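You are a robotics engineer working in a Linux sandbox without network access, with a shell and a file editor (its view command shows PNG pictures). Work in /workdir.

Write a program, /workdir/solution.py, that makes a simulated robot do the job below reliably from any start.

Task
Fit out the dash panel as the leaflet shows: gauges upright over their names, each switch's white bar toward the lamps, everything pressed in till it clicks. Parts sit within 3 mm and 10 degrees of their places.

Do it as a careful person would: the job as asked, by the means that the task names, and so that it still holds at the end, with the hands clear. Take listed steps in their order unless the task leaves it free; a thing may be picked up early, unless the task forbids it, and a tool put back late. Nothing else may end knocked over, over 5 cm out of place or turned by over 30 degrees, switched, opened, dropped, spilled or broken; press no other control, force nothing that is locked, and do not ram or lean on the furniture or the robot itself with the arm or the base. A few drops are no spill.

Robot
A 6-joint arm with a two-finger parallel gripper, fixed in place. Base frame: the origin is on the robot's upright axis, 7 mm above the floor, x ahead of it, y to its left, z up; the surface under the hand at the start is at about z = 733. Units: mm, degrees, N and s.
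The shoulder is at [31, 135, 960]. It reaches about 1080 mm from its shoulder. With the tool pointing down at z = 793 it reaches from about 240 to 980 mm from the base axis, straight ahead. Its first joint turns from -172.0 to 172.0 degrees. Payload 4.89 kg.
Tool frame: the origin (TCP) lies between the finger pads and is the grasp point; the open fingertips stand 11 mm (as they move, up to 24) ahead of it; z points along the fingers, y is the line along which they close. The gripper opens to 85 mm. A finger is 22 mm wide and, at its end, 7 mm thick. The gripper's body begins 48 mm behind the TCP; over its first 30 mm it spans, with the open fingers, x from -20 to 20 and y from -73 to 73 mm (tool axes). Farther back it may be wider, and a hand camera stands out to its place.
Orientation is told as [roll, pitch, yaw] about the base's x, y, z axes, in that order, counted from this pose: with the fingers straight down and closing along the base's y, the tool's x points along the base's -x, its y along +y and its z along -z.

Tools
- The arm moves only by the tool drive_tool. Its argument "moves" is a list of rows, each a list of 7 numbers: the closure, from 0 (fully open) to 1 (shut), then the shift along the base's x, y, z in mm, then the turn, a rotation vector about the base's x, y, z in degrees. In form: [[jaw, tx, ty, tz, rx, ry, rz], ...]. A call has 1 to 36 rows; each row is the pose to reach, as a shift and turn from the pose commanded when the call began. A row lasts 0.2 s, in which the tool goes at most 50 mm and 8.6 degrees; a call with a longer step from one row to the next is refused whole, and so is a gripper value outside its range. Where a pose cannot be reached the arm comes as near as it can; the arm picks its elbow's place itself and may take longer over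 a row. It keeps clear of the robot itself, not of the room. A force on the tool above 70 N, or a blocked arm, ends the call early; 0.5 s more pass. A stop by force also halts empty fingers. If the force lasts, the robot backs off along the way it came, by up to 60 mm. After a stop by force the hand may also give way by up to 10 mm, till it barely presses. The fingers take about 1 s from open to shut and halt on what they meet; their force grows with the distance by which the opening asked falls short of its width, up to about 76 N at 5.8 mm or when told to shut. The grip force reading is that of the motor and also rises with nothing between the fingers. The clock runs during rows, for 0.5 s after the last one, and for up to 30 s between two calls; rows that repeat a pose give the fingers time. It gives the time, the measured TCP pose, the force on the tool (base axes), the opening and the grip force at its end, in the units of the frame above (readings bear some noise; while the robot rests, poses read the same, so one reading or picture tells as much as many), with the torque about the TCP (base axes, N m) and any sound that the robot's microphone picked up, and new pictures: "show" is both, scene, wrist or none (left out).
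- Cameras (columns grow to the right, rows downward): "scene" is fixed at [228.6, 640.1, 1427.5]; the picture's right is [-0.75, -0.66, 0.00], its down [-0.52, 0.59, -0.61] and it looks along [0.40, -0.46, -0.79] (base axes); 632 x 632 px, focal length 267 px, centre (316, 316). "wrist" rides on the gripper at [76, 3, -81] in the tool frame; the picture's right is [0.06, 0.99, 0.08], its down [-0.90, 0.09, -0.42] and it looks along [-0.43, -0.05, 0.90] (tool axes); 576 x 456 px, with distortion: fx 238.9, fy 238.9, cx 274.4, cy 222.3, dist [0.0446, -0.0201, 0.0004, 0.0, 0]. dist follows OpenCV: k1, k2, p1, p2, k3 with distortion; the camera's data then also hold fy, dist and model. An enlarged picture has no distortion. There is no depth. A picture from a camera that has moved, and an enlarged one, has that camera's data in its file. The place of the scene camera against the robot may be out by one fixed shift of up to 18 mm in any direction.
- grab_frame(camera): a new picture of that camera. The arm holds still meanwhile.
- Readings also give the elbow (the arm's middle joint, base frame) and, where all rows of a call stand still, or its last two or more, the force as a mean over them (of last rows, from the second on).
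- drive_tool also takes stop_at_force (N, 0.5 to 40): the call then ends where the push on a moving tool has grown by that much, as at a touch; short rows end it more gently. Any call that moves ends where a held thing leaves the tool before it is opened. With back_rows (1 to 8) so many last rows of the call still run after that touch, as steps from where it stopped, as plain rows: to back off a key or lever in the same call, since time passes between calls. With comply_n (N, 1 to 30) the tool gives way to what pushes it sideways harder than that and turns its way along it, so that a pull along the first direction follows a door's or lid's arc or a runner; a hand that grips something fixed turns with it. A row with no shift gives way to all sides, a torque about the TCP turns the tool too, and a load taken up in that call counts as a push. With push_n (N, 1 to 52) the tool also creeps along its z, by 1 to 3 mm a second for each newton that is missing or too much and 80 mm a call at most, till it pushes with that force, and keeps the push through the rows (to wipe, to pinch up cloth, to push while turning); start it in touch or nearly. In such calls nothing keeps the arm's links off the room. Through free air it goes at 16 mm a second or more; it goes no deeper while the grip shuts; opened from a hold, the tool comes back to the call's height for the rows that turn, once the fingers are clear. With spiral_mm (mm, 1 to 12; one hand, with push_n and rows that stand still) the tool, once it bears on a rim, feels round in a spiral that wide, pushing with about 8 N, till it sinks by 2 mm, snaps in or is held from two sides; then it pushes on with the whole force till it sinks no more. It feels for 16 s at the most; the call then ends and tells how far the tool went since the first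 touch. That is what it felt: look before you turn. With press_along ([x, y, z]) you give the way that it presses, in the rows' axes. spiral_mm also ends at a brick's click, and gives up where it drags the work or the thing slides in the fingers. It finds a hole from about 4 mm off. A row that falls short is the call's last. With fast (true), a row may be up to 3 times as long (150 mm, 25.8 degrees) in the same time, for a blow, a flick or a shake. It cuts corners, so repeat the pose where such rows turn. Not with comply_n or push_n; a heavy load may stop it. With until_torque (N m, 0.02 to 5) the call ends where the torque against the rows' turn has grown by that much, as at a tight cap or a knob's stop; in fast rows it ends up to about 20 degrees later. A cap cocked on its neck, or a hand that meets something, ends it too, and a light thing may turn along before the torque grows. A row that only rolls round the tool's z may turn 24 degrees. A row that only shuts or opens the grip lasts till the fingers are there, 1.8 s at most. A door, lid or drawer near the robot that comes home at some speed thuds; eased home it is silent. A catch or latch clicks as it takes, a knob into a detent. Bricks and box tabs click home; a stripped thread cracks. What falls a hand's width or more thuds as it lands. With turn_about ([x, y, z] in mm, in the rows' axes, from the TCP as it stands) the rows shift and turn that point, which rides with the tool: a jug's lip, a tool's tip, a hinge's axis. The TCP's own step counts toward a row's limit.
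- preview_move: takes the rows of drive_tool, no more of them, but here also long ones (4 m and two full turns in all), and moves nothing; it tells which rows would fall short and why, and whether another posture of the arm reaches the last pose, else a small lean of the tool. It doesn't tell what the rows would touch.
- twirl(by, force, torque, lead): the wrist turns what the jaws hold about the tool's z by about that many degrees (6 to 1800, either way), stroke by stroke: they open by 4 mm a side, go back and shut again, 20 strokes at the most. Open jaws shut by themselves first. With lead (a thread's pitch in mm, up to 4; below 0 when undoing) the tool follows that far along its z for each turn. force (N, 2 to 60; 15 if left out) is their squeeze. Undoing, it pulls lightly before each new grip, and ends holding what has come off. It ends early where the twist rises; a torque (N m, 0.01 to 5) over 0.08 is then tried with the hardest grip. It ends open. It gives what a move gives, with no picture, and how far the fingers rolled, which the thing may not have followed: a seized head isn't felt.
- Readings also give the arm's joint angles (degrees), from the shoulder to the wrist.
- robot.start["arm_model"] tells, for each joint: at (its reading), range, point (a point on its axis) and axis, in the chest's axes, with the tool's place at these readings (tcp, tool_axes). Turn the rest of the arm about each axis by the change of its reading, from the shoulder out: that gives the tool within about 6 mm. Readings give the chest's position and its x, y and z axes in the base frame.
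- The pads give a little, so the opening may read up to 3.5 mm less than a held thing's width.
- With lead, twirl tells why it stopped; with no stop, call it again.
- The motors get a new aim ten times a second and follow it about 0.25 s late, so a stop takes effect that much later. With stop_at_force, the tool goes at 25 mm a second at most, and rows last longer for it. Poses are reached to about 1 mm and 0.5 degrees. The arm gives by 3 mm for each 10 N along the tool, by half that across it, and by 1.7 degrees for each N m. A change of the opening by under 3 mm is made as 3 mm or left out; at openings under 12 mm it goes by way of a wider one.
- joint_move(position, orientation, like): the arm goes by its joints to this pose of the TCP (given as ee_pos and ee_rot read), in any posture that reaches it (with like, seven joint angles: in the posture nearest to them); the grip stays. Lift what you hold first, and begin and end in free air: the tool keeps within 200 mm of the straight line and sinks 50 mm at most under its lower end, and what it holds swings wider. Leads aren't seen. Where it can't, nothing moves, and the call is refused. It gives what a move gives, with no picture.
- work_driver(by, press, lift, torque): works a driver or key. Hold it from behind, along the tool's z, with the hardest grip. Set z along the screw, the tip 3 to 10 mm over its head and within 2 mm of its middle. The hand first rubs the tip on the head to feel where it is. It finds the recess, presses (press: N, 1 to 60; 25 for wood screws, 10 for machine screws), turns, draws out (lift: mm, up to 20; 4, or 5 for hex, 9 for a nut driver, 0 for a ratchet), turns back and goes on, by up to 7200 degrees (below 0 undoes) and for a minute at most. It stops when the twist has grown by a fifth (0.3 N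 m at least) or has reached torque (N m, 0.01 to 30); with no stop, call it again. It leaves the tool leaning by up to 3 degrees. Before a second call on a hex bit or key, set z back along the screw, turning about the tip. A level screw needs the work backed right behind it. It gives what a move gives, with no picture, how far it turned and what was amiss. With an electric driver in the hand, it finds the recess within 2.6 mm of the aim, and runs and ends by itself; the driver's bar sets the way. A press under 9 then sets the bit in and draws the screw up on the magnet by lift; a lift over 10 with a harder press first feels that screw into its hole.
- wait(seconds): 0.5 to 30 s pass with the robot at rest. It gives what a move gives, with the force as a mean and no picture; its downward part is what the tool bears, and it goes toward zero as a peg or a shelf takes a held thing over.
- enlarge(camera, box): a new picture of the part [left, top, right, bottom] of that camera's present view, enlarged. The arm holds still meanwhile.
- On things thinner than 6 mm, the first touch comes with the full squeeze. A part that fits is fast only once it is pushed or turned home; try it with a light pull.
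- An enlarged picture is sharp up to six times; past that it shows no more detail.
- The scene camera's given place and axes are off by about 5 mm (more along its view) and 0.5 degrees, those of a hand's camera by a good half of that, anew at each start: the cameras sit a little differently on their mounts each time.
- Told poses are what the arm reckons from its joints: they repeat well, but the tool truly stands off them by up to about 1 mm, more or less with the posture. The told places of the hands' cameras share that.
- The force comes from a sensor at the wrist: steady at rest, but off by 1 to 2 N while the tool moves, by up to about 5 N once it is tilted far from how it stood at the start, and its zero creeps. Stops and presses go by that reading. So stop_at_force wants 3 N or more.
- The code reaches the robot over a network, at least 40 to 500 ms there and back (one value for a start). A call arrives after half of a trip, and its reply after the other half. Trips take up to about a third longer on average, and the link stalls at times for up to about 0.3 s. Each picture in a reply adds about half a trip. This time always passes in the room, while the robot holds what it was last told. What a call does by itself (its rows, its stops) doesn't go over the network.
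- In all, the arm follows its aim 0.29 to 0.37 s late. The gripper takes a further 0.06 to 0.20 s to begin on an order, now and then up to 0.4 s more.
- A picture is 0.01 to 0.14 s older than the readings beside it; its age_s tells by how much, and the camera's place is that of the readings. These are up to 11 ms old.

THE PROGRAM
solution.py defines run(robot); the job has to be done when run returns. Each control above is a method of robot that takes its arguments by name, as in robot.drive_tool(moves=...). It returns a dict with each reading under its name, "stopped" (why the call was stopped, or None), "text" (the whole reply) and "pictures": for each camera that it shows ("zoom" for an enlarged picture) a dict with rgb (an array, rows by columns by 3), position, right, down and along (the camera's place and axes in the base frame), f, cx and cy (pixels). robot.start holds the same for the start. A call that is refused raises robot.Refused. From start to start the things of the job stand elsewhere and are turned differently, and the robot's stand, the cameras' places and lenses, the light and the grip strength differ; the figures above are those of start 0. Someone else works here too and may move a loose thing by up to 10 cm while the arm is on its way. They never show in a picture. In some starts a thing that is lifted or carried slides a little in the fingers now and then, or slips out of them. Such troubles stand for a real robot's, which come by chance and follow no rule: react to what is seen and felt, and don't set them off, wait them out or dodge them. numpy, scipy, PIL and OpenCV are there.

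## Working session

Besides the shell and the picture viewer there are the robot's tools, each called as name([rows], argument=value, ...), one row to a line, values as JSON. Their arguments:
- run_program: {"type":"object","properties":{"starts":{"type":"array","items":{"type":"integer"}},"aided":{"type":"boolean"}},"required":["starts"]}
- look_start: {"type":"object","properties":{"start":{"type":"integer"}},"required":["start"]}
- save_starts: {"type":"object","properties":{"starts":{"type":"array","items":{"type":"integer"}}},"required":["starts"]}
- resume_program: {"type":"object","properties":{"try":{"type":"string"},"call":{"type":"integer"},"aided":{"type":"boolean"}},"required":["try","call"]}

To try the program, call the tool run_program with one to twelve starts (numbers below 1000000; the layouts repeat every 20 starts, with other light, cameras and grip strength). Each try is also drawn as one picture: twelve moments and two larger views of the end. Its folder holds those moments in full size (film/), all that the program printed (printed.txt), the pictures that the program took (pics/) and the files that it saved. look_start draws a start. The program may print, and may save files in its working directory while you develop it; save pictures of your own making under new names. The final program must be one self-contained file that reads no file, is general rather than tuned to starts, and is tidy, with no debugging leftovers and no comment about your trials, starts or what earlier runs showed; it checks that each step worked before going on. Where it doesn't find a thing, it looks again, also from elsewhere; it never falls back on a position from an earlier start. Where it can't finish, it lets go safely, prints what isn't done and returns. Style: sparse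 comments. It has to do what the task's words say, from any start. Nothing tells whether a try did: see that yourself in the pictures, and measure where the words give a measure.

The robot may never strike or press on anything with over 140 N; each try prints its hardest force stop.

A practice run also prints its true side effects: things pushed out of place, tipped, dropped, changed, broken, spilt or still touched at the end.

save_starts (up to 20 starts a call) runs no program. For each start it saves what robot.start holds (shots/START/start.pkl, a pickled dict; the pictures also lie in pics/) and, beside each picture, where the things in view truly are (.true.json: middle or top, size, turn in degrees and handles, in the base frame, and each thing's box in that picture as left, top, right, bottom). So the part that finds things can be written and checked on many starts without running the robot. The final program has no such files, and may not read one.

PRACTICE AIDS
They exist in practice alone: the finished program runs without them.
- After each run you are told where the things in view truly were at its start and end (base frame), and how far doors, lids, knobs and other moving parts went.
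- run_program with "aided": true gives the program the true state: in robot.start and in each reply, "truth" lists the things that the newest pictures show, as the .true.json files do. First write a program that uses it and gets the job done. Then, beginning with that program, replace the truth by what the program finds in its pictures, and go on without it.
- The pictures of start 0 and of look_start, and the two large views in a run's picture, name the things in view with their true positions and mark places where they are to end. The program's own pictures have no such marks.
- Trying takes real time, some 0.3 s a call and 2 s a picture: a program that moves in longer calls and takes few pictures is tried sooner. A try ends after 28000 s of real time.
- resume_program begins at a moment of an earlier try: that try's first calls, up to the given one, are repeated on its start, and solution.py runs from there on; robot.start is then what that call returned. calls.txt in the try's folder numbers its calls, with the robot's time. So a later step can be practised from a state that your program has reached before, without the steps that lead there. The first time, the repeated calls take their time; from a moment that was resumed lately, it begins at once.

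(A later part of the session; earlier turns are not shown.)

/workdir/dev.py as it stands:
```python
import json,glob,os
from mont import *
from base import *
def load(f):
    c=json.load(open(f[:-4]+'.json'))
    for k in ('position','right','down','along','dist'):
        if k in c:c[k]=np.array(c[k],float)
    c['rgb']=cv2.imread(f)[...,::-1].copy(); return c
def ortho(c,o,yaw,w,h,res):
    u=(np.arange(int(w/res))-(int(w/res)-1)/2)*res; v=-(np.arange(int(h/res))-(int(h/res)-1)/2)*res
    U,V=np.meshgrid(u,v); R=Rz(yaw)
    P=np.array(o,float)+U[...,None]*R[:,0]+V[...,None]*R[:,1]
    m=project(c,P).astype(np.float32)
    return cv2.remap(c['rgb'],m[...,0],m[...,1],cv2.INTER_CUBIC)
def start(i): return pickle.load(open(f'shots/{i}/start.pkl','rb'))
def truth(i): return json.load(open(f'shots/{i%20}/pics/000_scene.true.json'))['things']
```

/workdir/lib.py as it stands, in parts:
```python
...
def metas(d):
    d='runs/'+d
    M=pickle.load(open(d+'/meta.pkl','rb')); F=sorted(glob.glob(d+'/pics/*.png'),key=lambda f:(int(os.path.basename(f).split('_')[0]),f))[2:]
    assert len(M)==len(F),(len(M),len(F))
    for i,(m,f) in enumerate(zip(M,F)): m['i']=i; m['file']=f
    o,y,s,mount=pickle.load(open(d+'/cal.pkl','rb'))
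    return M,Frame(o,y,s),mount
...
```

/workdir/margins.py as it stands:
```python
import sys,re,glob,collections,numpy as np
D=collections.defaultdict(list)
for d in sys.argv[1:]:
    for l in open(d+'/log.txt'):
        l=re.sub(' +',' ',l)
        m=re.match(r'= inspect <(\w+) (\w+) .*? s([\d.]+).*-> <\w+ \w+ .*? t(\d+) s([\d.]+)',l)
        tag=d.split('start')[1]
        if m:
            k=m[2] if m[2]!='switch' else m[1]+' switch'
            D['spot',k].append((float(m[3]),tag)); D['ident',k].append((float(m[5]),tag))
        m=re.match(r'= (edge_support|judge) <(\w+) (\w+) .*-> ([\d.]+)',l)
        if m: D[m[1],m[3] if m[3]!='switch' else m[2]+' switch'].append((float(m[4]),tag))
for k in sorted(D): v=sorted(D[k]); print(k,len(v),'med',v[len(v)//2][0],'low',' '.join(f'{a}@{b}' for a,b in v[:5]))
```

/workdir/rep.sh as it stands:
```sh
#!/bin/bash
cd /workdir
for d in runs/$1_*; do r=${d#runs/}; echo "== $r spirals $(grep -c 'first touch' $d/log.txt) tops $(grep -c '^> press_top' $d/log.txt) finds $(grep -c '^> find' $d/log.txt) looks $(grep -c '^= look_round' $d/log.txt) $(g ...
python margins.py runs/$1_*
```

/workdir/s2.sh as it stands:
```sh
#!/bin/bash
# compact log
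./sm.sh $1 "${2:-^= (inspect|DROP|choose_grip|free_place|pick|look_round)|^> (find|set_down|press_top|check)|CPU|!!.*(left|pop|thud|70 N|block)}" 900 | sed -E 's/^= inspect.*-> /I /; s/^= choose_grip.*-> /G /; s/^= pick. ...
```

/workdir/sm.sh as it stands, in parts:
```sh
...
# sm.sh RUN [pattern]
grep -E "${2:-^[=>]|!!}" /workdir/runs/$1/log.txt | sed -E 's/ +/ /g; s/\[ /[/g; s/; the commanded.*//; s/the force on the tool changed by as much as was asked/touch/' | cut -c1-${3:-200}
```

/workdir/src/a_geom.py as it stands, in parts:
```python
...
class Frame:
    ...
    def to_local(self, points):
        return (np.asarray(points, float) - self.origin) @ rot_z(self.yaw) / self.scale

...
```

run_program(starts=[20,24,25,26,27,28,29,30,31,32,33,34], aided=true)

```text
start 20: the program ran to its end; ended at 646 s after 404 calls; force stops 0; side effects: none; picture: runs/021_start20/film.png
truly, at the start (base frame, mm): fuel gauge middle [731.0, 651.0, 753.0], turned -59.0 degrees; oil gauge middle [730.0, 525.0, 758.0], turned -132.0 degrees; water gauge middle [653.0, 495.0, 756.0], turned -83.0 degrees; volts gauge middle [644.0, 635.0, 755.0], turned -104.0 degrees; green warning lamp middle [934.0, -80.0, 758.0], turned 153.0 degrees; red warning lamp middle [838.0, 33.0, 758.0], turned -36.0 degrees; blue warning lamp middle [870.0, -5.0, 758.0], turned 79.0 degrees; orange warning lamp middle [902.0, -42.0, 758.0], turned -100.0 degrees; black rocker switch middle [708.0, -8.0, 749.0], turned -77.0 degrees; black rocker switch middle [700.0, -93.0, 749.0], turned -96.0 degrees; red rocker switch middle [621.0, -151.0, 749.0], turned -76.0 degrees; black rocker switch middle [658.0, -21.0, 749.0], turned -95.0 degrees; black rocker switch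 middle [568.0, 19.0, 749.0], turned -64.0 degrees; cream knob middle [590.0, 489.0, 743.0], turned -39.0 degrees; cream knob middle [522.0, 640.0, 743.0], turned -75.0 degrees; lamp block middle [886.0, -23.0, 742.0], turned -49.0 degrees
truly, at the end (base frame, mm): fuel gauge middle [764.0, 376.0, 788.0], turned -83.0 degrees; oil gauge middle [770.0, 299.0, 782.0], turned -88.0 degrees; water gauge middle [775.0, 223.0, 784.0], turned -88.0 degrees; volts gauge middle [781.0, 146.0, 786.0], turned -87.0 degrees; green warning lamp middle [699.0, 339.0, 796.0], turned 179.0 degrees; red warning lamp middle [703.0, 284.0, 796.0], turned -24.0 degrees; blue warning lamp middle [707.0, 229.0, 796.0], turned 94.0 degrees; orange warning lamp middle [711.0, 174.0, 796.0], turned -86.0 degrees; black rocker switch middle [661.0, 208.0, 796.0], turned -86.0 degrees; black rocker switch middle [654.0, 298.0, 796.0], turned -86.0 degrees; red rocker switch middle [658.0, 253.0, 796.0], turned -86.0 degrees; black rocker switch middle [664.0, 162.0, 796.0], turned -86.0 degrees; black rocker switch middle [651.0, 343.0, 796.0], turned -86.0 degrees; cream knob middle [675.0, 114.0, 811.0], turned -67.0 degrees; cream knob middle [654.0, 393.0, 811.0], turned -117.0 degrees; leaflet middle [986.0, 392.0, 874.0], turned -101.0 degrees
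The panel is fitted out and every part clicked.

start 24: the program ran to its end; ended at 1430 s after 598 calls; force stops 0; side effects: none; picture: runs/021_start24/film.png
truly, at the start (base frame, mm): fuel gauge middle [727.0, 601.0, 763.0], turned -27.0 degrees; oil gauge middle [783.0, 498.0, 770.0], turned -117.0 degrees; water gauge middle [671.0, 466.0, 767.0], turned -73.0 degrees; volts gauge middle [906.0, 478.0, 765.0], turned -104.0 degrees; green warning lamp middle [816.0, -62.0, 769.0], turned 127.0 degrees; red warning lamp middle [764.0, -216.0, 769.0], turned -130.0 degrees; blue warning lamp middle [781.0, -164.0, 769.0], turned -114.0 degrees; orange warning lamp middle [799.0, -113.0, 769.0], turned 146.0 degrees; black rocker switch middle [611.0, -210.0, 759.0], turned -31.0 degrees; black rocker switch middle [552.0, 581.0, 759.0], turned 180.0 degrees; red rocker switch middle [613.0, -83.0, 759.0], turned -83.0 degrees; black rocker switch middle [554.0, 40.0, 759.0], turned -84.0 degrees; black rocker switch middle [548.0, 486.0, 759.0], turned -72.0 degrees; cream knob middle [709.0, -65.0, 753.0], turned -95.0 degrees; cream knob middle [668.0, -124.0, 753.0], turned -71.0 degrees
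truly, at the end (base frame, mm): fuel gauge middle [780.0, 348.0, 802.0], turned -90.0 degrees; oil gauge middle [781.0, 264.0, 796.0], turned -89.0 degrees; water gauge middle [781.0, 180.0, 798.0], turned -89.0 degrees; volts gauge middle [782.0, 96.0, 800.0], turned -89.0 degrees; green warning lamp middle [706.0, 312.0, 811.0], turned 98.0 degrees; red warning lamp middle [706.0, 252.0, 811.0], turned -70.0 degrees; blue warning lamp middle [707.0, 191.0, 811.0], turned -130.0 degrees; orange warning lamp middle [707.0, 131.0, 811.0], turned 177.0 degrees; black rocker switch middle [654.0, 320.0, 810.0], turned -90.0 degrees; black rocker switch middle [654.0, 271.0, 810.0], turned -90.0 degrees; red rocker switch middle [655.0, 221.0, 810.0], turned -89.0 degrees; black rocker switch middle [614.0, 139.0, 757.0], turned 143.0 degrees; black rocker switch middle [655.0, 171.0, 810.0], turned -90.0 degrees; cream knob middle [663.0, 68.0, 827.0], turned -85.0 degrees; cream knob middle [661.0, 374.0, 827.0], turned -31.0 degrees; leaflet middle [1008.0, 194.0, 867.0], turned -73.0 degrees
Not done: the black switch for place 13 is not fitted.

start 25: the program ran to its end; ended at 868 s after 437 calls; force stops 0; side effects: none; picture: runs/021_start25/film.png
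truly, at the start (base frame, mm): fuel gauge middle [872.0, 548.0, 751.0], turned -34.0 degrees; oil gauge middle [681.0, 419.0, 757.0], turned -139.0 degrees; water gauge middle [706.0, 563.0, 755.0], turned -125.0 degrees; volts gauge middle [791.0, 430.0, 753.0], turned -114.0 degrees; green warning lamp middle [844.0, -247.0, 757.0], turned -132.0 degrees; red warning lamp middle [858.0, -198.0, 757.0], turned -56.0 degrees; blue warning lamp middle [886.0, -102.0, 757.0], turned -173.0 degrees; orange warning lamp middle [872.0, -150.0, 757.0], turned -60.0 degrees; black rocker switch middle [659.0, -188.0, 747.0], turned 114.0 degrees; black rocker switch middle [734.0, -201.0, 747.0], turned -109.0 degrees; red rocker switch middle [784.0, -128.0, 747.0], turned 92.0 degrees; black rocker switch middle [724.0, -116.0, 747.0], turned -40.0 degrees; black rocker switch middle [597.0, -76.0, 747.0], turned -129.0 degrees; cream knob middle [587.0, 339.0, 741.0], turned -136.0 degrees; cream knob middle [610.0, 559.0, 741.0], turned -84.0 degrees
truly, at the end (base frame, mm): fuel gauge middle [805.0, 275.0, 787.0], turned -92.0 degrees; oil gauge middle [801.0, 197.0, 781.0], turned -94.0 degrees; water gauge middle [797.0, 119.0, 783.0], turned -95.0 degrees; volts gauge middle [792.0, 41.0, 785.0], turned -94.0 degrees; green warning lamp middle [734.0, 246.0, 795.0], turned -64.0 degrees; red warning lamp middle [731.0, 190.0, 795.0], turned 11.0 degrees; blue warning lamp middle [728.0, 134.0, 795.0], turned 152.0 degrees; orange warning lamp middle [725.0, 78.0, 795.0], turned -40.0 degrees; black rocker switch middle [679.0, 118.0, 795.0], turned -93.0 degrees; black rocker switch middle [684.0, 210.0, 795.0], turned -93.0 degrees; red rocker switch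 middle [682.0, 164.0, 795.0], turned -93.0 degrees; black rocker switch middle [677.0, 72.0, 795.0], turned -93.0 degrees; black rocker switch middle [686.0, 256.0, 795.0], turned -93.0 degrees; cream knob middle [681.0, 22.0, 810.0], turned -150.0 degrees; cream knob middle [696.0, 306.0, 810.0], turned -137.0 degrees; leaflet middle [993.0, 266.0, 855.0], turned -85.0 degrees
The panel is fitted out and every part clicked.

start 26: the program ran to its end; ended at 808 s after 417 calls; force stops 0; side effects: none; picture: runs/021_start26/film.png
truly, at the start (base frame, mm): fuel gauge middle [897.0, 478.0, 752.0], turned -82.0 degrees; oil gauge middle [854.0, 347.0, 758.0], turned -131.0 degrees; water gauge middle [772.0, 475.0, 756.0], turned -118.0 degrees; volts gauge middle [744.0, 374.0, 754.0], turned -138.0 degrees; green warning lamp middle [775.0, -234.0, 758.0], turned -151.0 degrees; red warning lamp middle [766.0, -283.0, 758.0], turned -89.0 degrees; blue warning lamp middle [784.0, -184.0, 758.0], turned 146.0 degrees; orange warning lamp middle [792.0, -135.0, 758.0], turned 34.0 degrees; black rocker switch middle [676.0, -177.0, 749.0], turned -84.0 degrees; black rocker switch middle [706.0, -239.0, 749.0], turned -120.0 degrees; red rocker switch middle [587.0, -311.0, 749.0], turned -106.0 degrees; black rocker switch middle [624.0, -130.0, 749.0], turned -85.0 degrees; black rocker switch middle [565.0, -71.0, 749.0], turned -81.0 degrees; cream knob middle [617.0, 433.0, 743.0], turned -90.0 degrees; cream knob middle [697.0, 410.0, 743.0], turned -97.0 degrees
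truly, at the end (base frame, mm): fuel gauge middle [799.0, 235.0, 789.0], turned -92.0 degrees; oil gauge middle [792.0, 158.0, 783.0], turned -95.0 degrees; water gauge middle [785.0, 80.0, 785.0], turned -96.0 degrees; volts gauge middle [778.0, 2.0, 787.0], turned -95.0 degrees; green warning lamp middle [728.0, 209.0, 797.0], turned -96.0 degrees; red warning lamp middle [723.0, 153.0, 797.0], turned -65.0 degrees; blue warning lamp middle [717.0, 97.0, 797.0], turned -160.0 degrees; orange warning lamp middle [712.0, 41.0, 797.0], turned 49.0 degrees; black rocker switch middle [676.0, 175.0, 796.0], turned -96.0 degrees; black rocker switch middle [664.0, 38.0, 796.0], turned -95.0 degrees; red rocker switch middle [672.0, 130.0, 796.0], turned -95.0 degrees; black rocker switch middle [668.0, 84.0, 796.0], turned -95.0 degrees; black rocker switch middle [681.0, 221.0, 796.0], turned -96.0 degrees; cream knob middle [666.0, -13.0, 812.0], turned -125.0 degrees; cream knob middle [692.0, 270.0, 812.0], turned -113.0 degrees; leaflet middle [1013.0, 10.0, 869.0], turned -106.0 degrees
The panel is fitted out and every part clicked.

start 27: the program ran to its end; ended at 676 s after 415 calls; force stops 0; side effects: none; picture: runs/021_start27/film.png
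truly, at the start (base frame, mm): fuel gauge middle [687.0, 465.0, 769.0], turned -82.0 degrees; oil gauge middle [916.0, 424.0, 775.0], turned -155.0 degrees; water gauge middle [750.0, 536.0, 773.0], turned -97.0 degrees; volts gauge middle [824.0, 482.0, 771.0], turned -91.0 degrees; green warning lamp middle [804.0, -175.0, 775.0], turned -3.0 degrees; red warning lamp middle [841.0, -75.0, 775.0], turned -1.0 degrees; blue warning lamp middle [785.0, -224.0, 775.0], turned 71.0 degrees; orange warning lamp middle [823.0, -125.0, 775.0], turned -69.0 degrees; black rocker switch middle [687.0, -105.0, 765.0], turned -106.0 degrees; red rocker switch middle [573.0, -106.0, 765.0], turned -14.0 degrees; black rocker switch middle [705.0, -165.0, 765.0], turned -53.0 degrees; black rocker switch middle [627.0, -162.0, 765.0], turned -99.0 degrees; cream knob middle [553.0, 507.0, 759.0], turned -100.0 degrees; cream knob middle [573.0, 428.0, 759.0], turned -87.0 degrees
truly, at the end (base frame, mm): fuel gauge middle [792.0, 325.0, 807.0], turned -91.0 degrees; oil gauge middle [791.0, 242.0, 801.0], turned -90.0 degrees; water gauge middle [790.0, 159.0, 803.0], turned -91.0 degrees; volts gauge middle [789.0, 76.0, 805.0], turned -91.0 degrees; green warning lamp middle [719.0, 291.0, 816.0], turned -23.0 degrees; red warning lamp middle [718.0, 231.0, 816.0], turned -31.0 degrees; blue warning lamp middle [717.0, 172.0, 816.0], turned 90.0 degrees; orange warning lamp middle [716.0, 112.0, 816.0], turned -49.0 degrees; black rocker switch middle [665.0, 104.0, 815.0], turned -90.0 degrees; black rocker switch middle [665.0, 153.0, 815.0], turned -91.0 degrees; red rocker switch middle [666.0, 202.0, 815.0], turned -91.0 degrees; black rocker switch middle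 [667.0, 251.0, 815.0], turned -91.0 degrees; black rocker switch middle [668.0, 300.0, 815.0], turned -91.0 degrees; cream knob middle [676.0, 353.0, 832.0], turned -141.0 degrees; cream knob middle [671.0, 51.0, 832.0], turned -107.0 degrees; leaflet middle [1016.0, 76.0, 870.0], turned -88.0 degrees
The panel is fitted out and every part clicked.

start 28: the program ran to its end; ended at 988 s after 510 calls; force stops 0; side effects: none; picture: runs/021_start28/film.png
truly, at the start (base frame, mm): fuel gauge middle [659.0, -230.0, 760.0], turned -76.0 degrees; oil gauge middle [819.0, -328.0, 767.0], turned 169.0 degrees; water gauge middle [955.0, -412.0, 765.0], turned -171.0 degrees; volts gauge middle [889.0, -147.0, 762.0], turned -139.0 degrees; green warning lamp middle [447.0, -756.0, 767.0], turned -168.0 degrees; red warning lamp middle [374.0, -834.0, 767.0], turned 87.0 degrees; blue warning lamp middle [483.0, -717.0, 767.0], turned 105.0 degrees; orange warning lamp middle [410.0, -795.0, 767.0], turned 108.0 degrees; black rocker switch middle [401.0, -666.0, 757.0], turned -150.0 degrees; black rocker switch middle [331.0, -691.0, 757.0], turned -135.0 degrees; red rocker switch middle [279.0, -723.0, 757.0], turned -138.0 degrees; black rocker switch middle [368.0, -570.0, 757.0], turned -135.0 degrees; black rocker switch middle [299.0, -644.0, 757.0], turned -169.0 degrees; cream knob middle [778.0, -231.0, 750.0], turned -125.0 degrees; cream knob middle [708.0, -174.0, 750.0], turned -155.0 degrees
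truly, at the end (base frame, mm): fuel gauge middle [732.0, -423.0, 799.0], turned -142.0 degrees; oil gauge middle [666.0, -475.0, 793.0], turned -141.0 degrees; water gauge middle [601.0, -527.0, 795.0], turned -140.0 degrees; volts gauge middle [536.0, -579.0, 797.0], turned -141.0 degrees; green warning lamp middle [658.0, -387.0, 807.0], turned -130.0 degrees; red warning lamp middle [611.0, -424.0, 807.0], turned 126.0 degrees; blue warning lamp middle [564.0, -462.0, 807.0], turned 114.0 degrees; orange warning lamp middle [517.0, -499.0, 807.0], turned 128.0 degrees; black rocker switch middle [633.0, -341.0, 807.0], turned -142.0 degrees; black rocker switch middle [517.0, -434.0, 807.0], turned -141.0 degrees; red rocker switch middle [556.0, -403.0, 807.0], turned -141.0 degrees; black rocker switch middle [594.0, -372.0, 807.0], turned -141.0 degrees; black rocker switch middle [479.0, -464.0, 807.0], turned -141.0 degrees; cream knob middle [679.0, -314.0, 824.0], turned 78.0 degrees; cream knob middle [441.0, -503.0, 824.0], turned -178.0 degrees; leaflet middle [806.0, -695.0, 876.0], turned -148.0 degrees
The panel is fitted out and every part clicked.

start 29: the program ran to its end; ended at 759 s after 422 calls; force stops 0; side effects: none; picture: runs/021_start29/film.png
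truly, at the start (base frame, mm): fuel gauge middle [828.0, 555.0, 757.0], turned -31.0 degrees; oil gauge middle [808.0, 438.0, 763.0], turned -160.0 degrees; water gauge middle [893.0, 490.0, 761.0], turned -97.0 degrees; volts gauge middle [706.0, 436.0, 759.0], turned -124.0 degrees; red warning lamp middle [846.0, -192.0, 763.0], turned 101.0 degrees; blue warning lamp middle [809.0, -59.0, 763.0], turned -102.0 degrees; black rocker switch middle [712.0, -25.0, 754.0], turned -99.0 degrees; black rocker switch middle [708.0, -112.0, 754.0], turned -129.0 degrees; red rocker switch middle [607.0, -165.0, 754.0], turned 123.0 degrees; black rocker switch middle [696.0, 568.0, 754.0], turned -159.0 degrees; black rocker switch middle [599.0, 407.0, 754.0], turned -128.0 degrees; cream knob middle [671.0, -263.0, 748.0], turned -115.0 degrees; cream knob middle [661.0, -122.0, 748.0], turned -97.0 degrees
truly, at the end (base frame, mm): fuel gauge middle [785.0, 285.0, 791.0], turned -90.0 degrees; oil gauge middle [783.0, 212.0, 785.0], turned -89.0 degrees; water gauge middle [782.0, 140.0, 787.0], turned -89.0 degrees; volts gauge middle [781.0, 68.0, 789.0], turned -90.0 degrees; green warning lamp middle [720.0, 255.0, 798.0], turned 171.0 degrees; red warning lamp middle [720.0, 203.0, 798.0], turned 119.0 degrees; blue warning lamp middle [719.0, 152.0, 798.0], turned -63.0 degrees; orange warning lamp middle [718.0, 100.0, 798.0], turned 124.0 degrees; black rocker switch middle [674.0, 93.0, 797.0], turned -91.0 degrees; black rocker switch middle [674.0, 136.0, 797.0], turned -91.0 degrees; red rocker switch middle [675.0, 178.0, 797.0], turned -91.0 degrees; black rocker switch middle [676.0, 263.0, 797.0], turned -91.0 degrees; black rocker switch middle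 [675.0, 221.0, 797.0], turned -91.0 degrees; cream knob middle [683.0, 309.0, 812.0], turned -77.0 degrees; cream knob middle [679.0, 47.0, 812.0], turned -77.0 degrees; leaflet middle [1001.0, 89.0, 866.0], turned -93.0 degrees
The panel is fitted out and every part clicked.

start 30: the program ran to its end; ended at 669 s after 378 calls; force stops 0; side effects: none; picture: runs/021_start30/film.png
truly, at the start (base frame, mm): fuel gauge middle [769.0, 574.0, 759.0], turned -88.0 degrees; oil gauge middle [649.0, 585.0, 765.0], turned -107.0 degrees; water gauge middle [561.0, 401.0, 763.0], turned -76.0 degrees; volts gauge middle [836.0, 454.0, 761.0], turned -138.0 degrees; green warning lamp middle [772.0, -62.0, 765.0], turned 57.0 degrees; red warning lamp middle [779.0, -16.0, 765.0], turned 77.0 degrees; blue warning lamp middle [765.0, -109.0, 765.0], turned -175.0 degrees; orange warning lamp middle [758.0, -156.0, 765.0], turned 22.0 degrees; black rocker switch middle [551.0, 577.0, 756.0], turned -32.0 degrees; black rocker switch middle [672.0, -123.0, 756.0], turned -97.0 degrees; red rocker switch middle [704.0, -37.0, 756.0], turned 88.0 degrees; black rocker switch middle [560.0, 470.0, 756.0], turned -76.0 degrees; black rocker switch middle [552.0, -32.0, 756.0], turned -133.0 degrees; cream knob middle [535.0, 30.0, 750.0], turned -88.0 degrees; cream knob middle [684.0, -216.0, 750.0], turned -108.0 degrees
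truly, at the end (base frame, mm): fuel gauge middle [776.0, 332.0, 793.0], turned -87.0 degrees; oil gauge middle [776.0, 259.0, 788.0], turned -90.0 degrees; water gauge middle [777.0, 185.0, 789.0], turned -89.0 degrees; volts gauge middle [777.0, 111.0, 791.0], turned -90.0 degrees; green warning lamp middle [711.0, 301.0, 801.0], turned 118.0 degrees; red warning lamp middle [711.0, 248.0, 801.0], turned 87.0 degrees; blue warning lamp middle [711.0, 195.0, 801.0], turned -117.0 degrees; orange warning lamp middle [712.0, 142.0, 801.0], turned 41.0 degrees; black rocker switch middle [666.0, 308.0, 800.0], turned -90.0 degrees; black rocker switch middle [666.0, 178.0, 800.0], turned -90.0 degrees; red rocker switch middle [666.0, 221.0, 800.0], turned -90.0 degrees; black rocker switch middle [666.0, 265.0, 800.0], turned -90.0 degrees; black rocker switch middle [666.0, 134.0, 800.0], turned -90.0 degrees; cream knob middle [672.0, 356.0, 815.0], turned -87.0 degrees; cream knob middle [673.0, 87.0, 815.0], turned -78.0 degrees; leaflet middle [973.0, 174.0, 870.0], turned -94.0 degrees
The panel is fitted out and every part clicked.

start 31: the program ran to its end; ended at 728 s after 426 calls; force stops 0; side effects: none; picture: runs/021_start31/film.png
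truly, at the start (base frame, mm): fuel gauge middle [687.0, 430.0, 765.0], turned -51.0 degrees; oil gauge middle [779.0, 424.0, 771.0], turned -132.0 degrees; water gauge middle [830.0, 502.0, 769.0], turned -122.0 degrees; volts gauge middle [709.0, 511.0, 767.0], turned -107.0 degrees; green warning lamp middle [835.0, -218.0, 771.0], turned 6.0 degrees; red warning lamp middle [806.0, -117.0, 771.0], turned -113.0 degrees; blue warning lamp middle [820.0, -168.0, 771.0], turned 1.0 degrees; orange warning lamp middle [849.0, -269.0, 771.0], turned 97.0 degrees; black rocker switch middle [534.0, -13.0, 761.0], turned -61.0 degrees; black rocker switch middle [535.0, 425.0, 761.0], turned -136.0 degrees; red rocker switch middle [499.0, -157.0, 761.0], turned 64.0 degrees; black rocker switch middle [590.0, -81.0, 761.0], turned -61.0 degrees; black rocker switch middle [565.0, -268.0, 761.0], turned 108.0 degrees; cream knob middle [643.0, -98.0, 755.0], turned -104.0 degrees; cream knob middle [631.0, 509.0, 755.0], turned -106.0 degrees
truly, at the end (base frame, mm): fuel gauge middle [775.0, 288.0, 803.0], turned -93.0 degrees; oil gauge middle [771.0, 206.0, 797.0], turned -95.0 degrees; water gauge middle [766.0, 124.0, 799.0], turned -95.0 degrees; volts gauge middle [762.0, 41.0, 801.0], turned -93.0 degrees; green warning lamp middle [701.0, 258.0, 811.0], turned 30.0 degrees; red warning lamp middle [697.0, 199.0, 811.0], turned -92.0 degrees; blue warning lamp middle [694.0, 139.0, 811.0], turned 19.0 degrees; orange warning lamp middle [691.0, 80.0, 811.0], turned 120.0 degrees; black rocker switch middle [642.0, 123.0, 811.0], turned -93.0 degrees; black rocker switch middle [648.0, 220.0, 811.0], turned -93.0 degrees; red rocker switch middle [645.0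, 172.0, 811.0], turned -93.0 degrees; black rocker switch middle [640.0, 75.0, 811.0], turned -93.0 degrees; black rocker switch middle [650.0, 269.0, 811.0], turned -93.0 degrees; cream knob middle [644.0, 22.0, 828.0], turned -88.0 degrees; cream knob middle [661.0, 321.0, 828.0], turned -149.0 degrees; leaflet middle [984.0, 211.0, 882.0], turned -89.0 degrees
The panel is fitted out and every part clicked.

start 32: the program ran to its end; ended at 725 s after 375 calls; force stops 0; side effects: none; picture: runs/021_start32/film.png
truly, at the start (base frame, mm): fuel gauge middle [672.0, 426.0, 755.0], turned -111.0 degrees; oil gauge middle [801.0, 427.0, 761.0], turned -123.0 degrees; water gauge middle [826.0, 515.0, 759.0], turned -47.0 degrees; volts gauge middle [681.0, 499.0, 757.0], turned -102.0 degrees; green warning lamp middle [862.0, -164.0, 761.0], turned 78.0 degrees; red warning lamp middle [879.0, -119.0, 761.0], turned 92.0 degrees; blue warning lamp middle [846.0, -209.0, 761.0], turned 143.0 degrees; orange warning lamp middle [895.0, -73.0, 761.0], turned 94.0 degrees; black rocker switch middle [638.0, 572.0, 752.0], turned 85.0 degrees; black rocker switch middle [716.0, -208.0, 752.0], turned -79.0 degrees; red rocker switch middle [702.0, -259.0, 752.0], turned -88.0 degrees; black rocker switch middle [552.0, 366.0, 752.0], turned -115.0 degrees; black rocker switch middle [778.0, -123.0, 752.0], turned -110.0 degrees; cream knob middle [589.0, -126.0, 746.0], turned -53.0 degrees; cream knob middle [665.0, -63.0, 746.0], turned -82.0 degrees
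truly, at the end (base frame, mm): fuel gauge middle [787.0, 269.0, 790.0], turned -93.0 degrees; oil gauge middle [783.0, 194.0, 784.0], turned -93.0 degrees; water gauge middle [779.0, 119.0, 786.0], turned -93.0 degrees; volts gauge middle [775.0, 44.0, 788.0], turned -93.0 degrees; green warning lamp middle [719.0, 241.0, 798.0], turned 42.0 degrees; red warning lamp middle [716.0, 187.0, 798.0], turned 57.0 degrees; blue warning lamp middle [713.0, 133.0, 798.0], turned 160.0 degrees; orange warning lamp middle [710.0, 79.0, 798.0], turned 72.0 degrees; black rocker switch middle [673.0, 251.0, 797.0], turned -93.0 degrees; black rocker switch middle [666.0, 118.0, 797.0], turned -93.0 degrees; red rocker switch middle [668.0, 162.0, 797.0], turned -93.0 degrees; black rocker switch middle [670.0, 207.0, 797.0], turned -93.0 degrees; black rocker switch middle [663.0, 74.0, 797.0], turned -93.0 degrees; cream knob middle [682.0, 299.0, 813.0], turned -16.0 degrees; cream knob middle [668.0, 25.0, 813.0], turned -5.0 degrees; leaflet middle [1024.0, 268.0, 859.0], turned -99.0 degrees
The panel is fitted out and every part clicked.

start 33: the program ran to its end; ended at 867 s after 455 calls; force stops 0; side effects: none; picture: runs/021_start33/film.png
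truly, at the start (base frame, mm): fuel gauge middle [689.0, 502.0, 761.0], turned -69.0 degrees; oil gauge middle [796.0, 342.0, 767.0], turned -122.0 degrees; water gauge middle [833.0, 467.0, 765.0], turned -62.0 degrees; volts gauge middle [677.0, 411.0, 763.0], turned -99.0 degrees; green warning lamp middle [767.0, -223.0, 767.0], turned 69.0 degrees; red warning lamp middle [759.0, -270.0, 767.0], turned -127.0 degrees; blue warning lamp middle [750.0, -317.0, 767.0], turned 178.0 degrees; orange warning lamp middle [776.0, -175.0, 767.0], turned 54.0 degrees; black rocker switch middle [693.0, -128.0, 758.0], turned -70.0 degrees; black rocker switch middle [670.0, -190.0, 758.0], turned -81.0 degrees; red rocker switch middle [558.0, 452.0, 758.0], turned -3.0 degrees; black rocker switch middle [549.0, -47.0, 758.0], turned -47.0 degrees; black rocker switch middle [679.0, -328.0, 758.0], turned 110.0 degrees; cream knob middle [536.0, 324.0, 752.0], turned -105.0 degrees; cream knob middle [604.0, -217.0, 752.0], turned -80.0 degrees
truly, at the end (base frame, mm): fuel gauge middle [784.0, 232.0, 796.0], turned -95.0 degrees; oil gauge middle [777.0, 157.0, 790.0], turned -88.0 degrees; water gauge middle [769.0, 82.0, 792.0], turned -96.0 degrees; volts gauge middle [762.0, 8.0, 794.0], turned -96.0 degrees; green warning lamp middle [715.0, 207.0, 804.0], turned 123.0 degrees; red warning lamp middle [709.0, 153.0, 804.0], turned -66.0 degrees; blue warning lamp middle [704.0, 99.0, 804.0], turned -154.0 degrees; orange warning lamp middle [699.0, 46.0, 804.0], turned 60.0 degrees; black rocker switch middle [657.0, 87.0, 803.0], turned -95.0 degrees; black rocker switch middle [665.0, 175.0, 803.0], turned -96.0 degrees; red rocker switch middle [661.0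, 131.0, 803.0], turned -96.0 degrees; black rocker switch middle [669.0, 219.0, 803.0], turned -96.0 degrees; black rocker switch middle [652.0, 42.0, 803.0], turned -95.0 degrees; cream knob middle [654.0, -6.0, 819.0], turned -131.0 degrees; cream knob middle [681.0, 266.0, 819.0], turned -45.0 degrees; leaflet middle [964.0, 103.0, 882.0], turned -102.0 degrees
The panel is fitted out and every part clicked.

start 34: the program ran to its end; ended at 863 s after 443 calls; force stops 0; side effects: none; picture: runs/021_start34/film.png
truly, at the start (base frame, mm): fuel gauge middle [930.0, 487.0, 761.0], turned -75.0 degrees; oil gauge middle [760.0, 523.0, 767.0], turned -96.0 degrees; water gauge middle [787.0, 375.0, 765.0], turned -98.0 degrees; volts gauge middle [908.0, 393.0, 763.0], turned -113.0 degrees; green warning lamp middle [753.0, -170.0, 767.0], turned -67.0 degrees; red warning lamp middle [761.0, -123.0, 767.0], turned -37.0 degrees; blue warning lamp middle [746.0, -216.0, 767.0], turned 25.0 degrees; orange warning lamp middle [738.0, -262.0, 767.0], turned -114.0 degrees; black rocker switch middle [691.0, -95.0, 758.0], turned -84.0 degrees; black rocker switch middle [641.0, 344.0, 758.0], turned 87.0 degrees; red rocker switch middle [662.0, -158.0, 758.0], turned 55.0 degrees; black rocker switch middle [610.0, -54.0, 758.0], turned -87.0 degrees; black rocker switch middle [540.0, -48.0, 758.0], turned -60.0 degrees; cream knob middle [625.0, -250.0, 752.0], turned -127.0 degrees; cream knob middle [712.0, 373.0, 752.0], turned -85.0 degrees
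truly, at the end (base frame, mm): fuel gauge middle [815.0, 240.0, 795.0], turned -94.0 degrees; oil gauge middle [807.0, 167.0, 790.0], turned -96.0 degrees; water gauge middle [799.0, 94.0, 792.0], turned -95.0 degrees; volts gauge middle [791.0, 22.0, 793.0], turned -95.0 degrees; green warning lamp middle [747.0, 216.0, 803.0], turned -10.0 degrees; red warning lamp middle [741.0, 164.0, 803.0], turned -23.0 degrees; blue warning lamp middle [736.0, 112.0, 803.0], turned 79.0 degrees; orange warning lamp middle [730.0, 60.0, 803.0], turned -91.0 degrees; black rocker switch middle [698.0, 186.0, 802.0], turned -96.0 degrees; black rocker switch middle [689.0, 100.0, 802.0], turned -96.0 degrees; red rocker switch middle [694.0, 143.0, 802.0], turned -96.0 degrees; black rocker switch middle [684.0, 57.0, 802.0], turned -96.0 degrees; black rocker switch middle [703.0, 228.0, 802.0], turned -96.0 degrees; cream knob middle [715.0, 274.0, 817.0], turned -86.0 degrees; cream knob middle [686.0, 10.0, 817.0], turned -101.0 degrees; leaflet middle [1026.0, -6.0, 878.0], turned -82.0 degrees
The panel is fitted out and every part clicked.
```

```bash
cd /workdir; ./rep.sh 021
```

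```text
== 021_start20 spirals 3 tops 6 finds 15 looks 19 CPU 70
== 021_start24 spirals 5 tops 10 finds 19 looks 47 CPU 338
      1 P False
      1 #399 stopped in row 6: the held thing left the tool
      3 I None
      1 #437 out of reach, approached as far as the arm can: row 21 (row 21: joint 3 at its end (1 is at the shoulder); short by
      3 I None
      1 #530 out of reach, approached as far as the arm can: row 21 (row 21: joint 3 at its end (1 is at the shoulder); short by
      1 #532 out of reach, approached as far as the arm can: row 2 (row 2: joint 3 at its end (1 is at the shoulder); short by 5
      4 I None
      1 #583 out of reach, approached as far as the arm can: row 21 (row 21: joint 3 at its end (1 is at the shoulder); short by
      1 #585 out of reach, approached as far as the arm can: row 2 (row 2: joint 3 at its end (1 is at the shoulder); short by 5
== 021_start25 spirals 4 tops 7 finds 17 looks 21 CPU 86
      1 P False
      1 > set_down 
== 021_start26 spirals 6 tops 6 finds 15 looks 19 CPU 69
== 021_start27 spirals 1 tops 6 finds 16 looks 20 CPU 75
      1 P False
== 021_start28 spirals 3 tops 1 finds 21 looks 28 CPU 199
      1 #97 stopped in row 2: the held thing left the tool
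      9 I None
      1 #380 stopped in row 8: the held thing left the tool
      2 > set_down 
      1 #416 out of reach, approached as far as the arm can: row 1 (row 1: joint 3 at its end (1 is at the shoulder); short by 1
      2 > set_down 
      1 #451 out of reach, approached as far as the arm can: row 1 (row 1: joint 3 at its end (1 is at the shoulder); short by 2
== 021_start29 spirals 6 tops 5 finds 17 looks 21 CPU 86
      1 P False
      1 #218 stopped in row 3: the held thing left the tool
      1 P False
== 021_start30 spirals 4 tops 2 finds 16 looks 20 CPU 79
      1 P False
== 021_start31 spirals 4 tops 7 finds 16 looks 20 CPU 78
      1 > set_down 
== 021_start32 spirals 4 tops 2 finds 15 looks 19 CPU 71
      1 #86 heard: pop
== 021_start33 spirals 5 tops 11 finds 15 looks 19 CPU 78
== 021_start34 spirals 2 tops 11 finds 15 looks 19 CPU 73
('edge_support', 'black switch') 50 med 0.88 low 0.0@24 0.04@27 0.67@27 0.75@29 0.77@30
('edge_support', 'gauge') 54 med 0.82 low 0.04@30 0.07@29 0.76@28 0.77@27 0.78@24
('edge_support', 'knob') 29 med 0.94 low 0.9@24 0.9@27 0.9@28 0.91@28 0.91@31
('edge_support', 'lamp') 49 med 0.85 low 0.79@24 0.79@27 0.8@31 0.81@24 0.81@26
('edge_support', 'red switch') 12 med 0.89 low 0.8@27 0.82@33 0.84@30 0.85@31 0.87@20
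('ident', 'black switch') 56 med 0.75 low 0.68@27 0.68@32 0.69@24 0.7@24 0.7@27
('ident', 'gauge') 54 med 0.76 low 0.67@28 0.69@28 0.72@28 0.73@26 0.73@27
('ident', 'knob') 29 med 0.81 low 0.68@28 0.7@28 0.7@29 0.71@29 0.73@30
('ident', 'lamp') 49 med 0.8 low 0.71@29 0.71@29 0.72@29 0.73@28 0.75@20
('ident', 'red switch') 12 med 0.81 low 0.75@27 0.76@31 0.78@30 0.78@34 0.79@33
('judge', 'black switch') 53 med 0.59 low 0.44@28 0.45@31 0.45@33 0.46@29 0.47@28
('judge', 'gauge') 104 med 0.77 low 0.64@20 0.65@20 0.67@20 0.67@32 0.67@33
('judge', 'knob') 32 med 0.53 low 0.14@32 0.15@29 0.15@30 0.23@24 0.26@24
('judge', 'lamp') 104 med 0.83 low 0.68@31 0.69@31 0.71@27 0.71@33 0.72@24
('judge', 'red switch') 14 med 0.95 low 0.91@29 0.91@30 0.94@27 0.94@31 0.94@32
('spot', 'black switch') 56 med 0.51 low 0.43@24 0.43@27 0.44@24 0.44@24 0.44@29
('spot', 'gauge') 54 med 0.71 low 0.44@31 0.5@27 0.58@27 0.66@27 0.66@29
('spot', 'knob') 29 med 0.5 low 0.31@28 0.35@28 0.37@28 0.37@29 0.41@30
('spot', 'lamp') 49 med 0.44 low 0.29@27 0.31@27 0.34@34 0.35@24 0.36@32
('spot', 'red switch') 12 med 0.55 low 0.52@24 0.52@27 0.52@31 0.53@25 0.53@28
```

```bash
cd /workdir; grep -n -B12 -A14 "held thing left" runs/021_start24/log.txt | sed -E 's/ +/ /g' | cut -c1-260; grep CAL runs/021_start24/log.txt | cut -c1-200; grep -E "^= (look_round|identify)" runs/021_start24/log.txt | tail -42 | head -16 | sed -E 's/ +/ /g' | cut -c1-300
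```

```text
564-= choose_grip <black switch [554.7 39.5 759. ] y-84 t0 s0.73 | err [ 0.7 -0.5 0. ] y-84 t0> <black switch [655.1 121.6 809.8] y-90 t0 s0.00 | err [ 0.1 -49.4 -0.2] y-90 t0> -> [Pose([554.7 39.5 787. ] y6 l0), 7.49]
565-> pick <black switch [554.7 39.5 759. ] y-84 t0 s0.73 Pose([554.7 39.5 787. ] y6 l0)
566- # 392 845.6 move<travel<pick [554.2, 40.4, 832.2] [0.1, 0.4, 5.9] F [1.1, 0.2, 0.8] g 60.9 0.0
567- # pic 83 close_up<close_up<pick
568-= edge_support <black switch [554.6 39.5 759. ] y-84 t0 s0.73 | err [ 0.6 -0.5 0. ] y-84 t0> -> 0.88
569- # 394 848.1 move<pick [554.7, 40.1, 809.5] [-0.2, -0.2, 6.4] F [0.9, 0.4, 0.7] g 38.9 0.1
570- # 395 850.2 move<pick [555.4, 38.8, 787.0] [0.3, -0.4, 5.9] F [0.7, 0.7, 0.9] g 38.9 0.0
571- # 396 851.4 move<settle<pick [554.4, 39.1, 786.9] [0.0, 0.3, 6.4] F [0.8, 0.1, 0.2] g 38.9 0.0
572- # 397 853.5 set_gap<pick [554.5, 39.0, 786.9] [0.0, 0.3, 6.4] F [0.81, -0.21, 0.44] g 26.0 37.4
573- # 398 855.0 shift<pick [554.1, 39.1, 801.6] [0.0, 0.3, 6.4] F [0.4, 0.1, -1.0] g 26.0 37.5
574-= pick <black switch [554.7 39.5 759. ] y-84 t0 s0.73 | err [ 0.7 -0.5 0. ] y-84 t0> Pose([554.7 39.5 787. ] y6 l0) -> True
575-> insert <black switch [655.1 121.6 809.8] y-90 t0 s0.00
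576: # 399 857.2 move<carry<insert [622.2, 7.9, 867.2] [0.1, 0.3, 4.4] F [0.2, 0.2, -0.4] g 0.0 30.5 !!stopped in row 6: the held thing left the tool; the commanded pose is now the measured one
577- # 400 860.4 shift<holding<carry<insert [622.2, 7.7, 897.0] [0.0, 0.2, 4.4] F [0.15, 0.64, -0.93] g 0.0 30.3
578-STATE 400
579-> find black switch
580- # 401 862.3 move<travel<find [627.7, 58.4, 911.0] [-0.1, 0.2, 0.5] F [1.0, -0.8, -0.1] g 84.8 0.1
581- # pic 84 picture<look_round<find
582-= look_round black switch -> [<black switch [615. 139.5 756. ] y150 t169 s0.46 | err [ 1. 0.5 -1. ] y143 t171>, <black switch [598.4 119.1 833.4] y-45 t112 s0.17 | err [-56.6 -51.9 23.4] y-90 t0>, <black switch [485.9 14. 762. ] y180 t112 s0.16 | err [-128
583- # 403 890.9 move<travel<inspect [610.5, 191.3, 911.9] [0.2, 0.0, 12.9] F [0.3, -0.2, -0.6] g 84.8 0.1
584- # pic 85 close_up<close_up<inspect<find
585- # 405 893.4 move<travel<inspect [633.1, 93.6, 911.7] [0.0, -0.3, 13.4] F [1.3, 0.9, -0.2] g 84.8 0.0
586- # pic 86 close_up<close_up<inspect<find
587-= identify <black switch [615. 139.5 756. ] y150 t169 s0.46 | err [ 1. 0.5 -1. ] y143 t171> -> <black switch [613.9 139.2 757.1] y143 t172 s0.71 | err [-0.1 0.2 0.1] y143 t171>
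588-= inspect <black switch [615. 139.5 756. ] y150 t169 s0.46 | err [ 1. 0.5 -1. ] y143 t171> -> <black switch [613.9 139.2 757.1] y143 t172 s0.71 | err [-0.1 0.2 0.1] y143 t171>
589-= choose_grip <black switch [613.9 139.2 757.1] y143 t172 s0.71 | err [-0.1 0.2 0.1] y143 t171> None -> [-100.00]
590- # 407 900.2 move<travel<inspect [587.4, 162.6, 937.9] [0.0, 0.2, 10.6] F [1.3, -0.1, 0.3] g 84.8 0.1
CAL Frame(origin=array([726.97, 221.45, 812.37]), yaw=np.float64(-89.68514611482448), scale=np.float64(1.0808943434703355)) [ 2.97  2.62 -4.06  0.19 -0.2  -0.19] 15 ['y', 'g', 'b', 'r', 'g', 'r', 'b',
= look_round black switch -> []
= look_round black switch -> []
= look_round black switch -> []
= look_round black switch -> [<black switch [614.7 138.2 756. ] y135 t169 s0.44 | err [ 0.7 -0.8 -1. ] y143 t171>, <black switch [477.6 66.6 753.5] y15 t81 s0.15 | err [-136.4 -72.4 -3.5] y143 t171>]
= identify <black switch [614.7 138.2 756. ] y135 t169 s0.44 | err [ 0.7 -0.8 -1. ] y143 t171> -> <black switch [613.9 139.2 757. ] y143 t170 s0.81 | err [-0.1 0.2 -0. ] y143 t171>
= identify <black switch [477.6 66.6 753.5] y15 t81 s0.15 | err [-136.4 -72.4 -3.5] y143 t171> -> <black switch [468.7 49.1 758.8] y-120 t83 s0.06 | err [-145.3 -89.9 1.8] y143 t171>
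= look_round black switch -> []
= look_round black switch -> []
= look_round black switch -> []
= look_round cream knob -> [<cream knob [ 669.6 -125. 752.2] y0 t0 s0.42 | err [ 1.6 -1. -0.8] y-71 t0>, <cream knob [710.3 -64.9 752.2] y0 t0 s0.35 | err [ 1.3 0.1 -0.8] y-95 t0>]
= identify <cream knob [ 669.6 -125. 752.2] y0 t0 s0.42 | err [ 1.6 -1. -0.8] y-71 t0> -> <cream knob [ 668.3 -124.3 752.2] y0 t0 s0.83 | err [ 0.3 -0.3 -0.8] y-71 t0>
= look_round cream knob -> [<cream knob [709.2 -65.9 752.2] y0 t0 s0.42 | err [ 0.2 -0.9 -0.8] y-95 t0>]
= identify <cream knob [709.2 -65.9 752.2] y0 t0 s0.42 | err [ 0.2 -0.9 -0.8] y-95 t0> -> <cream knob [708.5 -65. 752.2] y0 t0 s0.83 | err [-0.5 0. -0.8] y-95 t0>
= look_round black switch -> [<black switch [613.5 138.5 756. ] y135 t169 s0.47 | err [-0.5 -0.5 -1. ] y143 t171>, <black switch [484. 102.1 762. ] y180 t112 s0.17 | err [-130. -36.9 5. ] y143 t171>, <black switch [620.5 315.6 833.4] y90 t112 s0.15 | err [-33.5 -4.4 23.4] y-90 t0>]
= identify <black switch [613.5 138.5 756. ] y135 t169 s0.47 | err [-0.5 -0.5 -1. ] y143 t171> -> <black switch [613.7 139.1 756.6] y144 t171 s0.70 | err [-0.3 0.1 -0.4] y143 t171>
= identify <black switch [484. 102.1 762. ] y180 t112 s0.17 | err [-130. -36.9 5. ] y143 t171> -> <black switch [475.8 111.2 756.3] y8 t72 s0.07 | err [-138.2 -27.8 -0.7] y143 t171>
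```

```bash
cd /workdir && awk '/> find green gauge/{p=1} /> find blue gauge/{p=0} p' runs/021_start33/log.txt | sed -E 's/ +/ /g; s/; the commanded.*//' | cut -c1-260; grep "judge <green gauge" runs/021_start33/log.txt
```

```text
= judge <green gauge [776.9 158.1 790.6] y-89 t0 s0.00 | err [-0.1  1.1  0.6] y-88 t0> -> 0.67
= judge <green gauge [776.8 158.1 790.6] y-89 t0 s0.00 | err [-0.2  1.1  0.6] y-88 t0> -> 0.67
```

```bash
cd /workdir && sed -E 's/ +/ /g; s/; the commanded.*//' runs/021_start33/log.txt | awk '/> find green gauge/{p=1} /> find blue gauge/{p=0} p' | cut -c1-260; cat > t9.py <<'EOF'
from lib import *
M,panel,mount=metas('021_start24')
ims=[cv2.resize(cv2.imread(M[i]['file']),(520,412)) for i in (84,85,86)]
cv2.imwrite('v/a.png',np.hstack(ims)); print(panel.to_local([614,139,757])*panel.scale,panel.scale*100)
EOF
python t9.py
```

```text
> find green gauge
 # 56 119.8 move<travel<find [781.6, 391.9, 904.6] [-0.1, 0.0, 23.5] F [-1.1, -0.8, -0.5] g 85.2 0.0
 # pic 16 picture<look_round<find
= look_round green gauge -> [<green gauge [794.3 344.1 767.5] y-120 t0 s0.74 | err [-1.7 2.1 0.5] y-122 t0>]
 # pic 17 close_up<close_up<inspect<find
 # 59 123.5 move<travel<inspect [819.9, 300.1, 905.3] [0.1, -0.1, 23.4] F [-0.8, 0.1, 0.1] g 85.2 0.0
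 # pic 18 close_up<close_up<inspect<find
= identify <green gauge [794.3 344.1 767.5] y-120 t0 s0.74 | err [-1.7 2.1 0.5] y-122 t0> -> <green gauge [795.8 343. 767.5] y-121 t0 s0.74 | err [-0.2 1. 0.5] y-122 t0>
= inspect <green gauge [794.3 344.1 767.5] y-120 t0 s0.74 | err [-1.7 2.1 0.5] y-122 t0> -> <green gauge [795.8 343. 767.5] y-121 t0 s0.74 | err [-0.2 1. 0.5] y-122 t0>
= choose_grip <green gauge [795.8 343. 767.5] y-121 t0 s0.74 | err [-0.2 1. 0.5] y-122 t0> <green gauge [777.4 158.3 790.6] y-95 t0 s0.00 | err [ -18.6 -183.7 23.6] y-122 t0> -> [Pose([795.8 343. 803.6] y39 l0), 8.72]
> pick <green gauge [795.8 343. 767.5] y-121 t0 s0.74 Pose([795.8 343. 803.6] y39 l0)
 # 61 127.6 move<travel<pick [795.6, 343.8, 848.8] [0.0, 0.0, 38.7] F [-0.6, -0.5, -0.1] g 85.2 0.1
 # pic 19 close_up<close_up<pick
= edge_support <green gauge [795.5 342.9 767.5] y-121 t0 s0.74 | err [-0.5 0.9 0.5] y-122 t0> -> 0.82
 # 63 129.6 move<pick [795.3, 342.8, 825.8] [0.0, 0.0, 38.7] F [-0.6, -0.8, -0.1] g 69.3 0.0
 # 64 131.5 move<pick [795.6, 342.4, 803.4] [0.0, 0.0, 38.7] F [-0.1, -0.5, 0.5] g 69.3 0.2
 # 65 134.1 set_gap<pick [795.7, 342.3, 803.6] [0.1, 0.0, 38.7] F [-0.26, -0.38, 2.04] g 55.5 30.5
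 # 66 135.3 shift<pick [795.3, 342.1, 817.9] [0.1, 0.0, 38.7] F [0.1, -0.4, -0.8] g 55.5 30.5
= pick <green gauge [795.8 343. 767.5] y-121 t0 s0.74 | err [-0.2 1. 0.5] y-122 t0> Pose([795.8 343. 803.6] y39 l0) -> True
> insert <green gauge [777.4 158.3 790.6] y-95 t0 s0.00
 # 67 139.5 move<carry<insert [777.5, 158.6, 877.2] [-0.2, 0.2, 64.3] F [-0.6, -0.4, -1.2] g 55.2 30.1
 # pic 20 close_up<close_up<carry<insert
= follow_slide <green gauge [777.5 158.7 841.1] y-96 t0 s0.74 | err [-0.5 0.7 6.1] y-89 t0> 64.30 -> <green gauge [777.5 158.7 841.1] y-95 t0 s0.74 | err [-0.5 0.7 6.1] y-89 t0>
 # 69 140.9 move<settle<insert [777.5, 158.3, 873.7] [0.4, -0.3, 63.8] F [-0.4, -1.0, -1.1] g 55.2 29.6
 # 70 142.4 shift<insert<handle [776.8, 158.0, 869.8] [0.4, -0.2, 63.8] F [-1.0, -1.5, -0.9] g 55.2 29.8 !!stopped in row 4: the force on the tool changed by as much as was asked
 # 71 153.8 insert<handle [776.5, 158.0, 833.2] [-0.1, -0.8, 65.0] F [-1.49, -0.71, 5.7] g 55.2 29.8 !!the tool went since the first touch: [-0.4, 0.2, 0.0] !!stopped in row 30: it sank and bears again, or is held from two sides
 # 72 155.7 shift<push<insert [776.7, 157.9, 833.1] [-0.2, -0.8, 65.0] F [-3.37, -0.91, 11.57] g 55.2 30.0
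 # 73 157.6 shift<push<insert [776.7, 157.8, 833.0] [-0.2, -0.8, 65.0] F [-6.84, -0.96, 23.49] g 55.2 29.8
 # 74 159.0 shift<push<insert [776.7, 157.8, 832.8] [-0.2, -0.9, 65.0] F [-8.04, -0.98, 27.29] g 55.2 30.6
 # 75 160.5 shift<push<insert [776.7, 157.6, 832.0] [-0.2, -1.0, 65.0] F [-8.31, -0.81, 28.24] g 55.2 29.8
 # 76 161.5 shift<insert<handle [776.7, 157.6, 832.1] [-0.2, -0.9, 64.9] F [-3.3, -0.7, 8.3] g 55.2 30.1
 # 77 163.6 set_gap<let_go<insert [776.7, 157.6, 832.2] [-0.1, -0.8, 64.9] F [-0.51, -0.44, -0.08] g 63.6 0.0
 # 78 165.1 shift<let_go<insert [776.5, 157.8, 867.7] [-0.1, -0.8, 64.9] F [-0.8, -0.8, -0.9] g 63.6 0.0
> press_top <green gauge [777.4 158.3 790.6] y-95 t0 s0.00
 # 79 168.0 move<press_top<insert [777.5, 158.8, 865.4] [0.0, 0.2, -5.4] F [-0.4, -0.6, -0.3] g 0.0 16.6
 # 80 169.3 set_gap<press_top<insert [777.5, 158.8, 865.4] [0.0, 0.2, -5.3] F [-0.72, -0.35, -0.48] g 0.0 16.5
 # 81 172.2 shift<press_top<insert [778.0, 158.9, 841.2] [0.0, 0.1, -5.3] F [-0.7, -0.9, 0.1] g 0.0 20.6 !!stopped in row 11: the force on the tool changed by as much as was asked
 # 82 174.1 shift<push<press_top [778.0, 158.9, 841.0] [0.0, 0.0, -5.3] F [-3.88, -0.79, 11.39] g 0.0 21.1
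 # 83 175.9 shift<push<press_top [777.9, 158.9, 840.9] [0.0, 0.0, -5.3] F [-7.2, -1.0, 23.25] g 0.0 21.2
 # 84 177.8 shift<push<press_top [777.9, 158.9, 840.8] [0.0, -0.1, -5.3] F [-10.41, -1.12, 35.06] g 0.0 21.2
 # 85 179.7 shift<push<press_top [777.8, 158.9, 839.8] [0.0, -0.1, -5.3] F [-14.92, -1.07, 45.66] g 0.0 20.7 !!heard: snap
 # 86 181.6 shift<press_top<insert [777.5, 158.8, 865.2] [0.0, 0.2, -5.3] F [-0.6, -0.4, -1.0] g 0.0 16.5
STATE 86
[  81.83 -113.42  -55.37] 108.08943434703355
```

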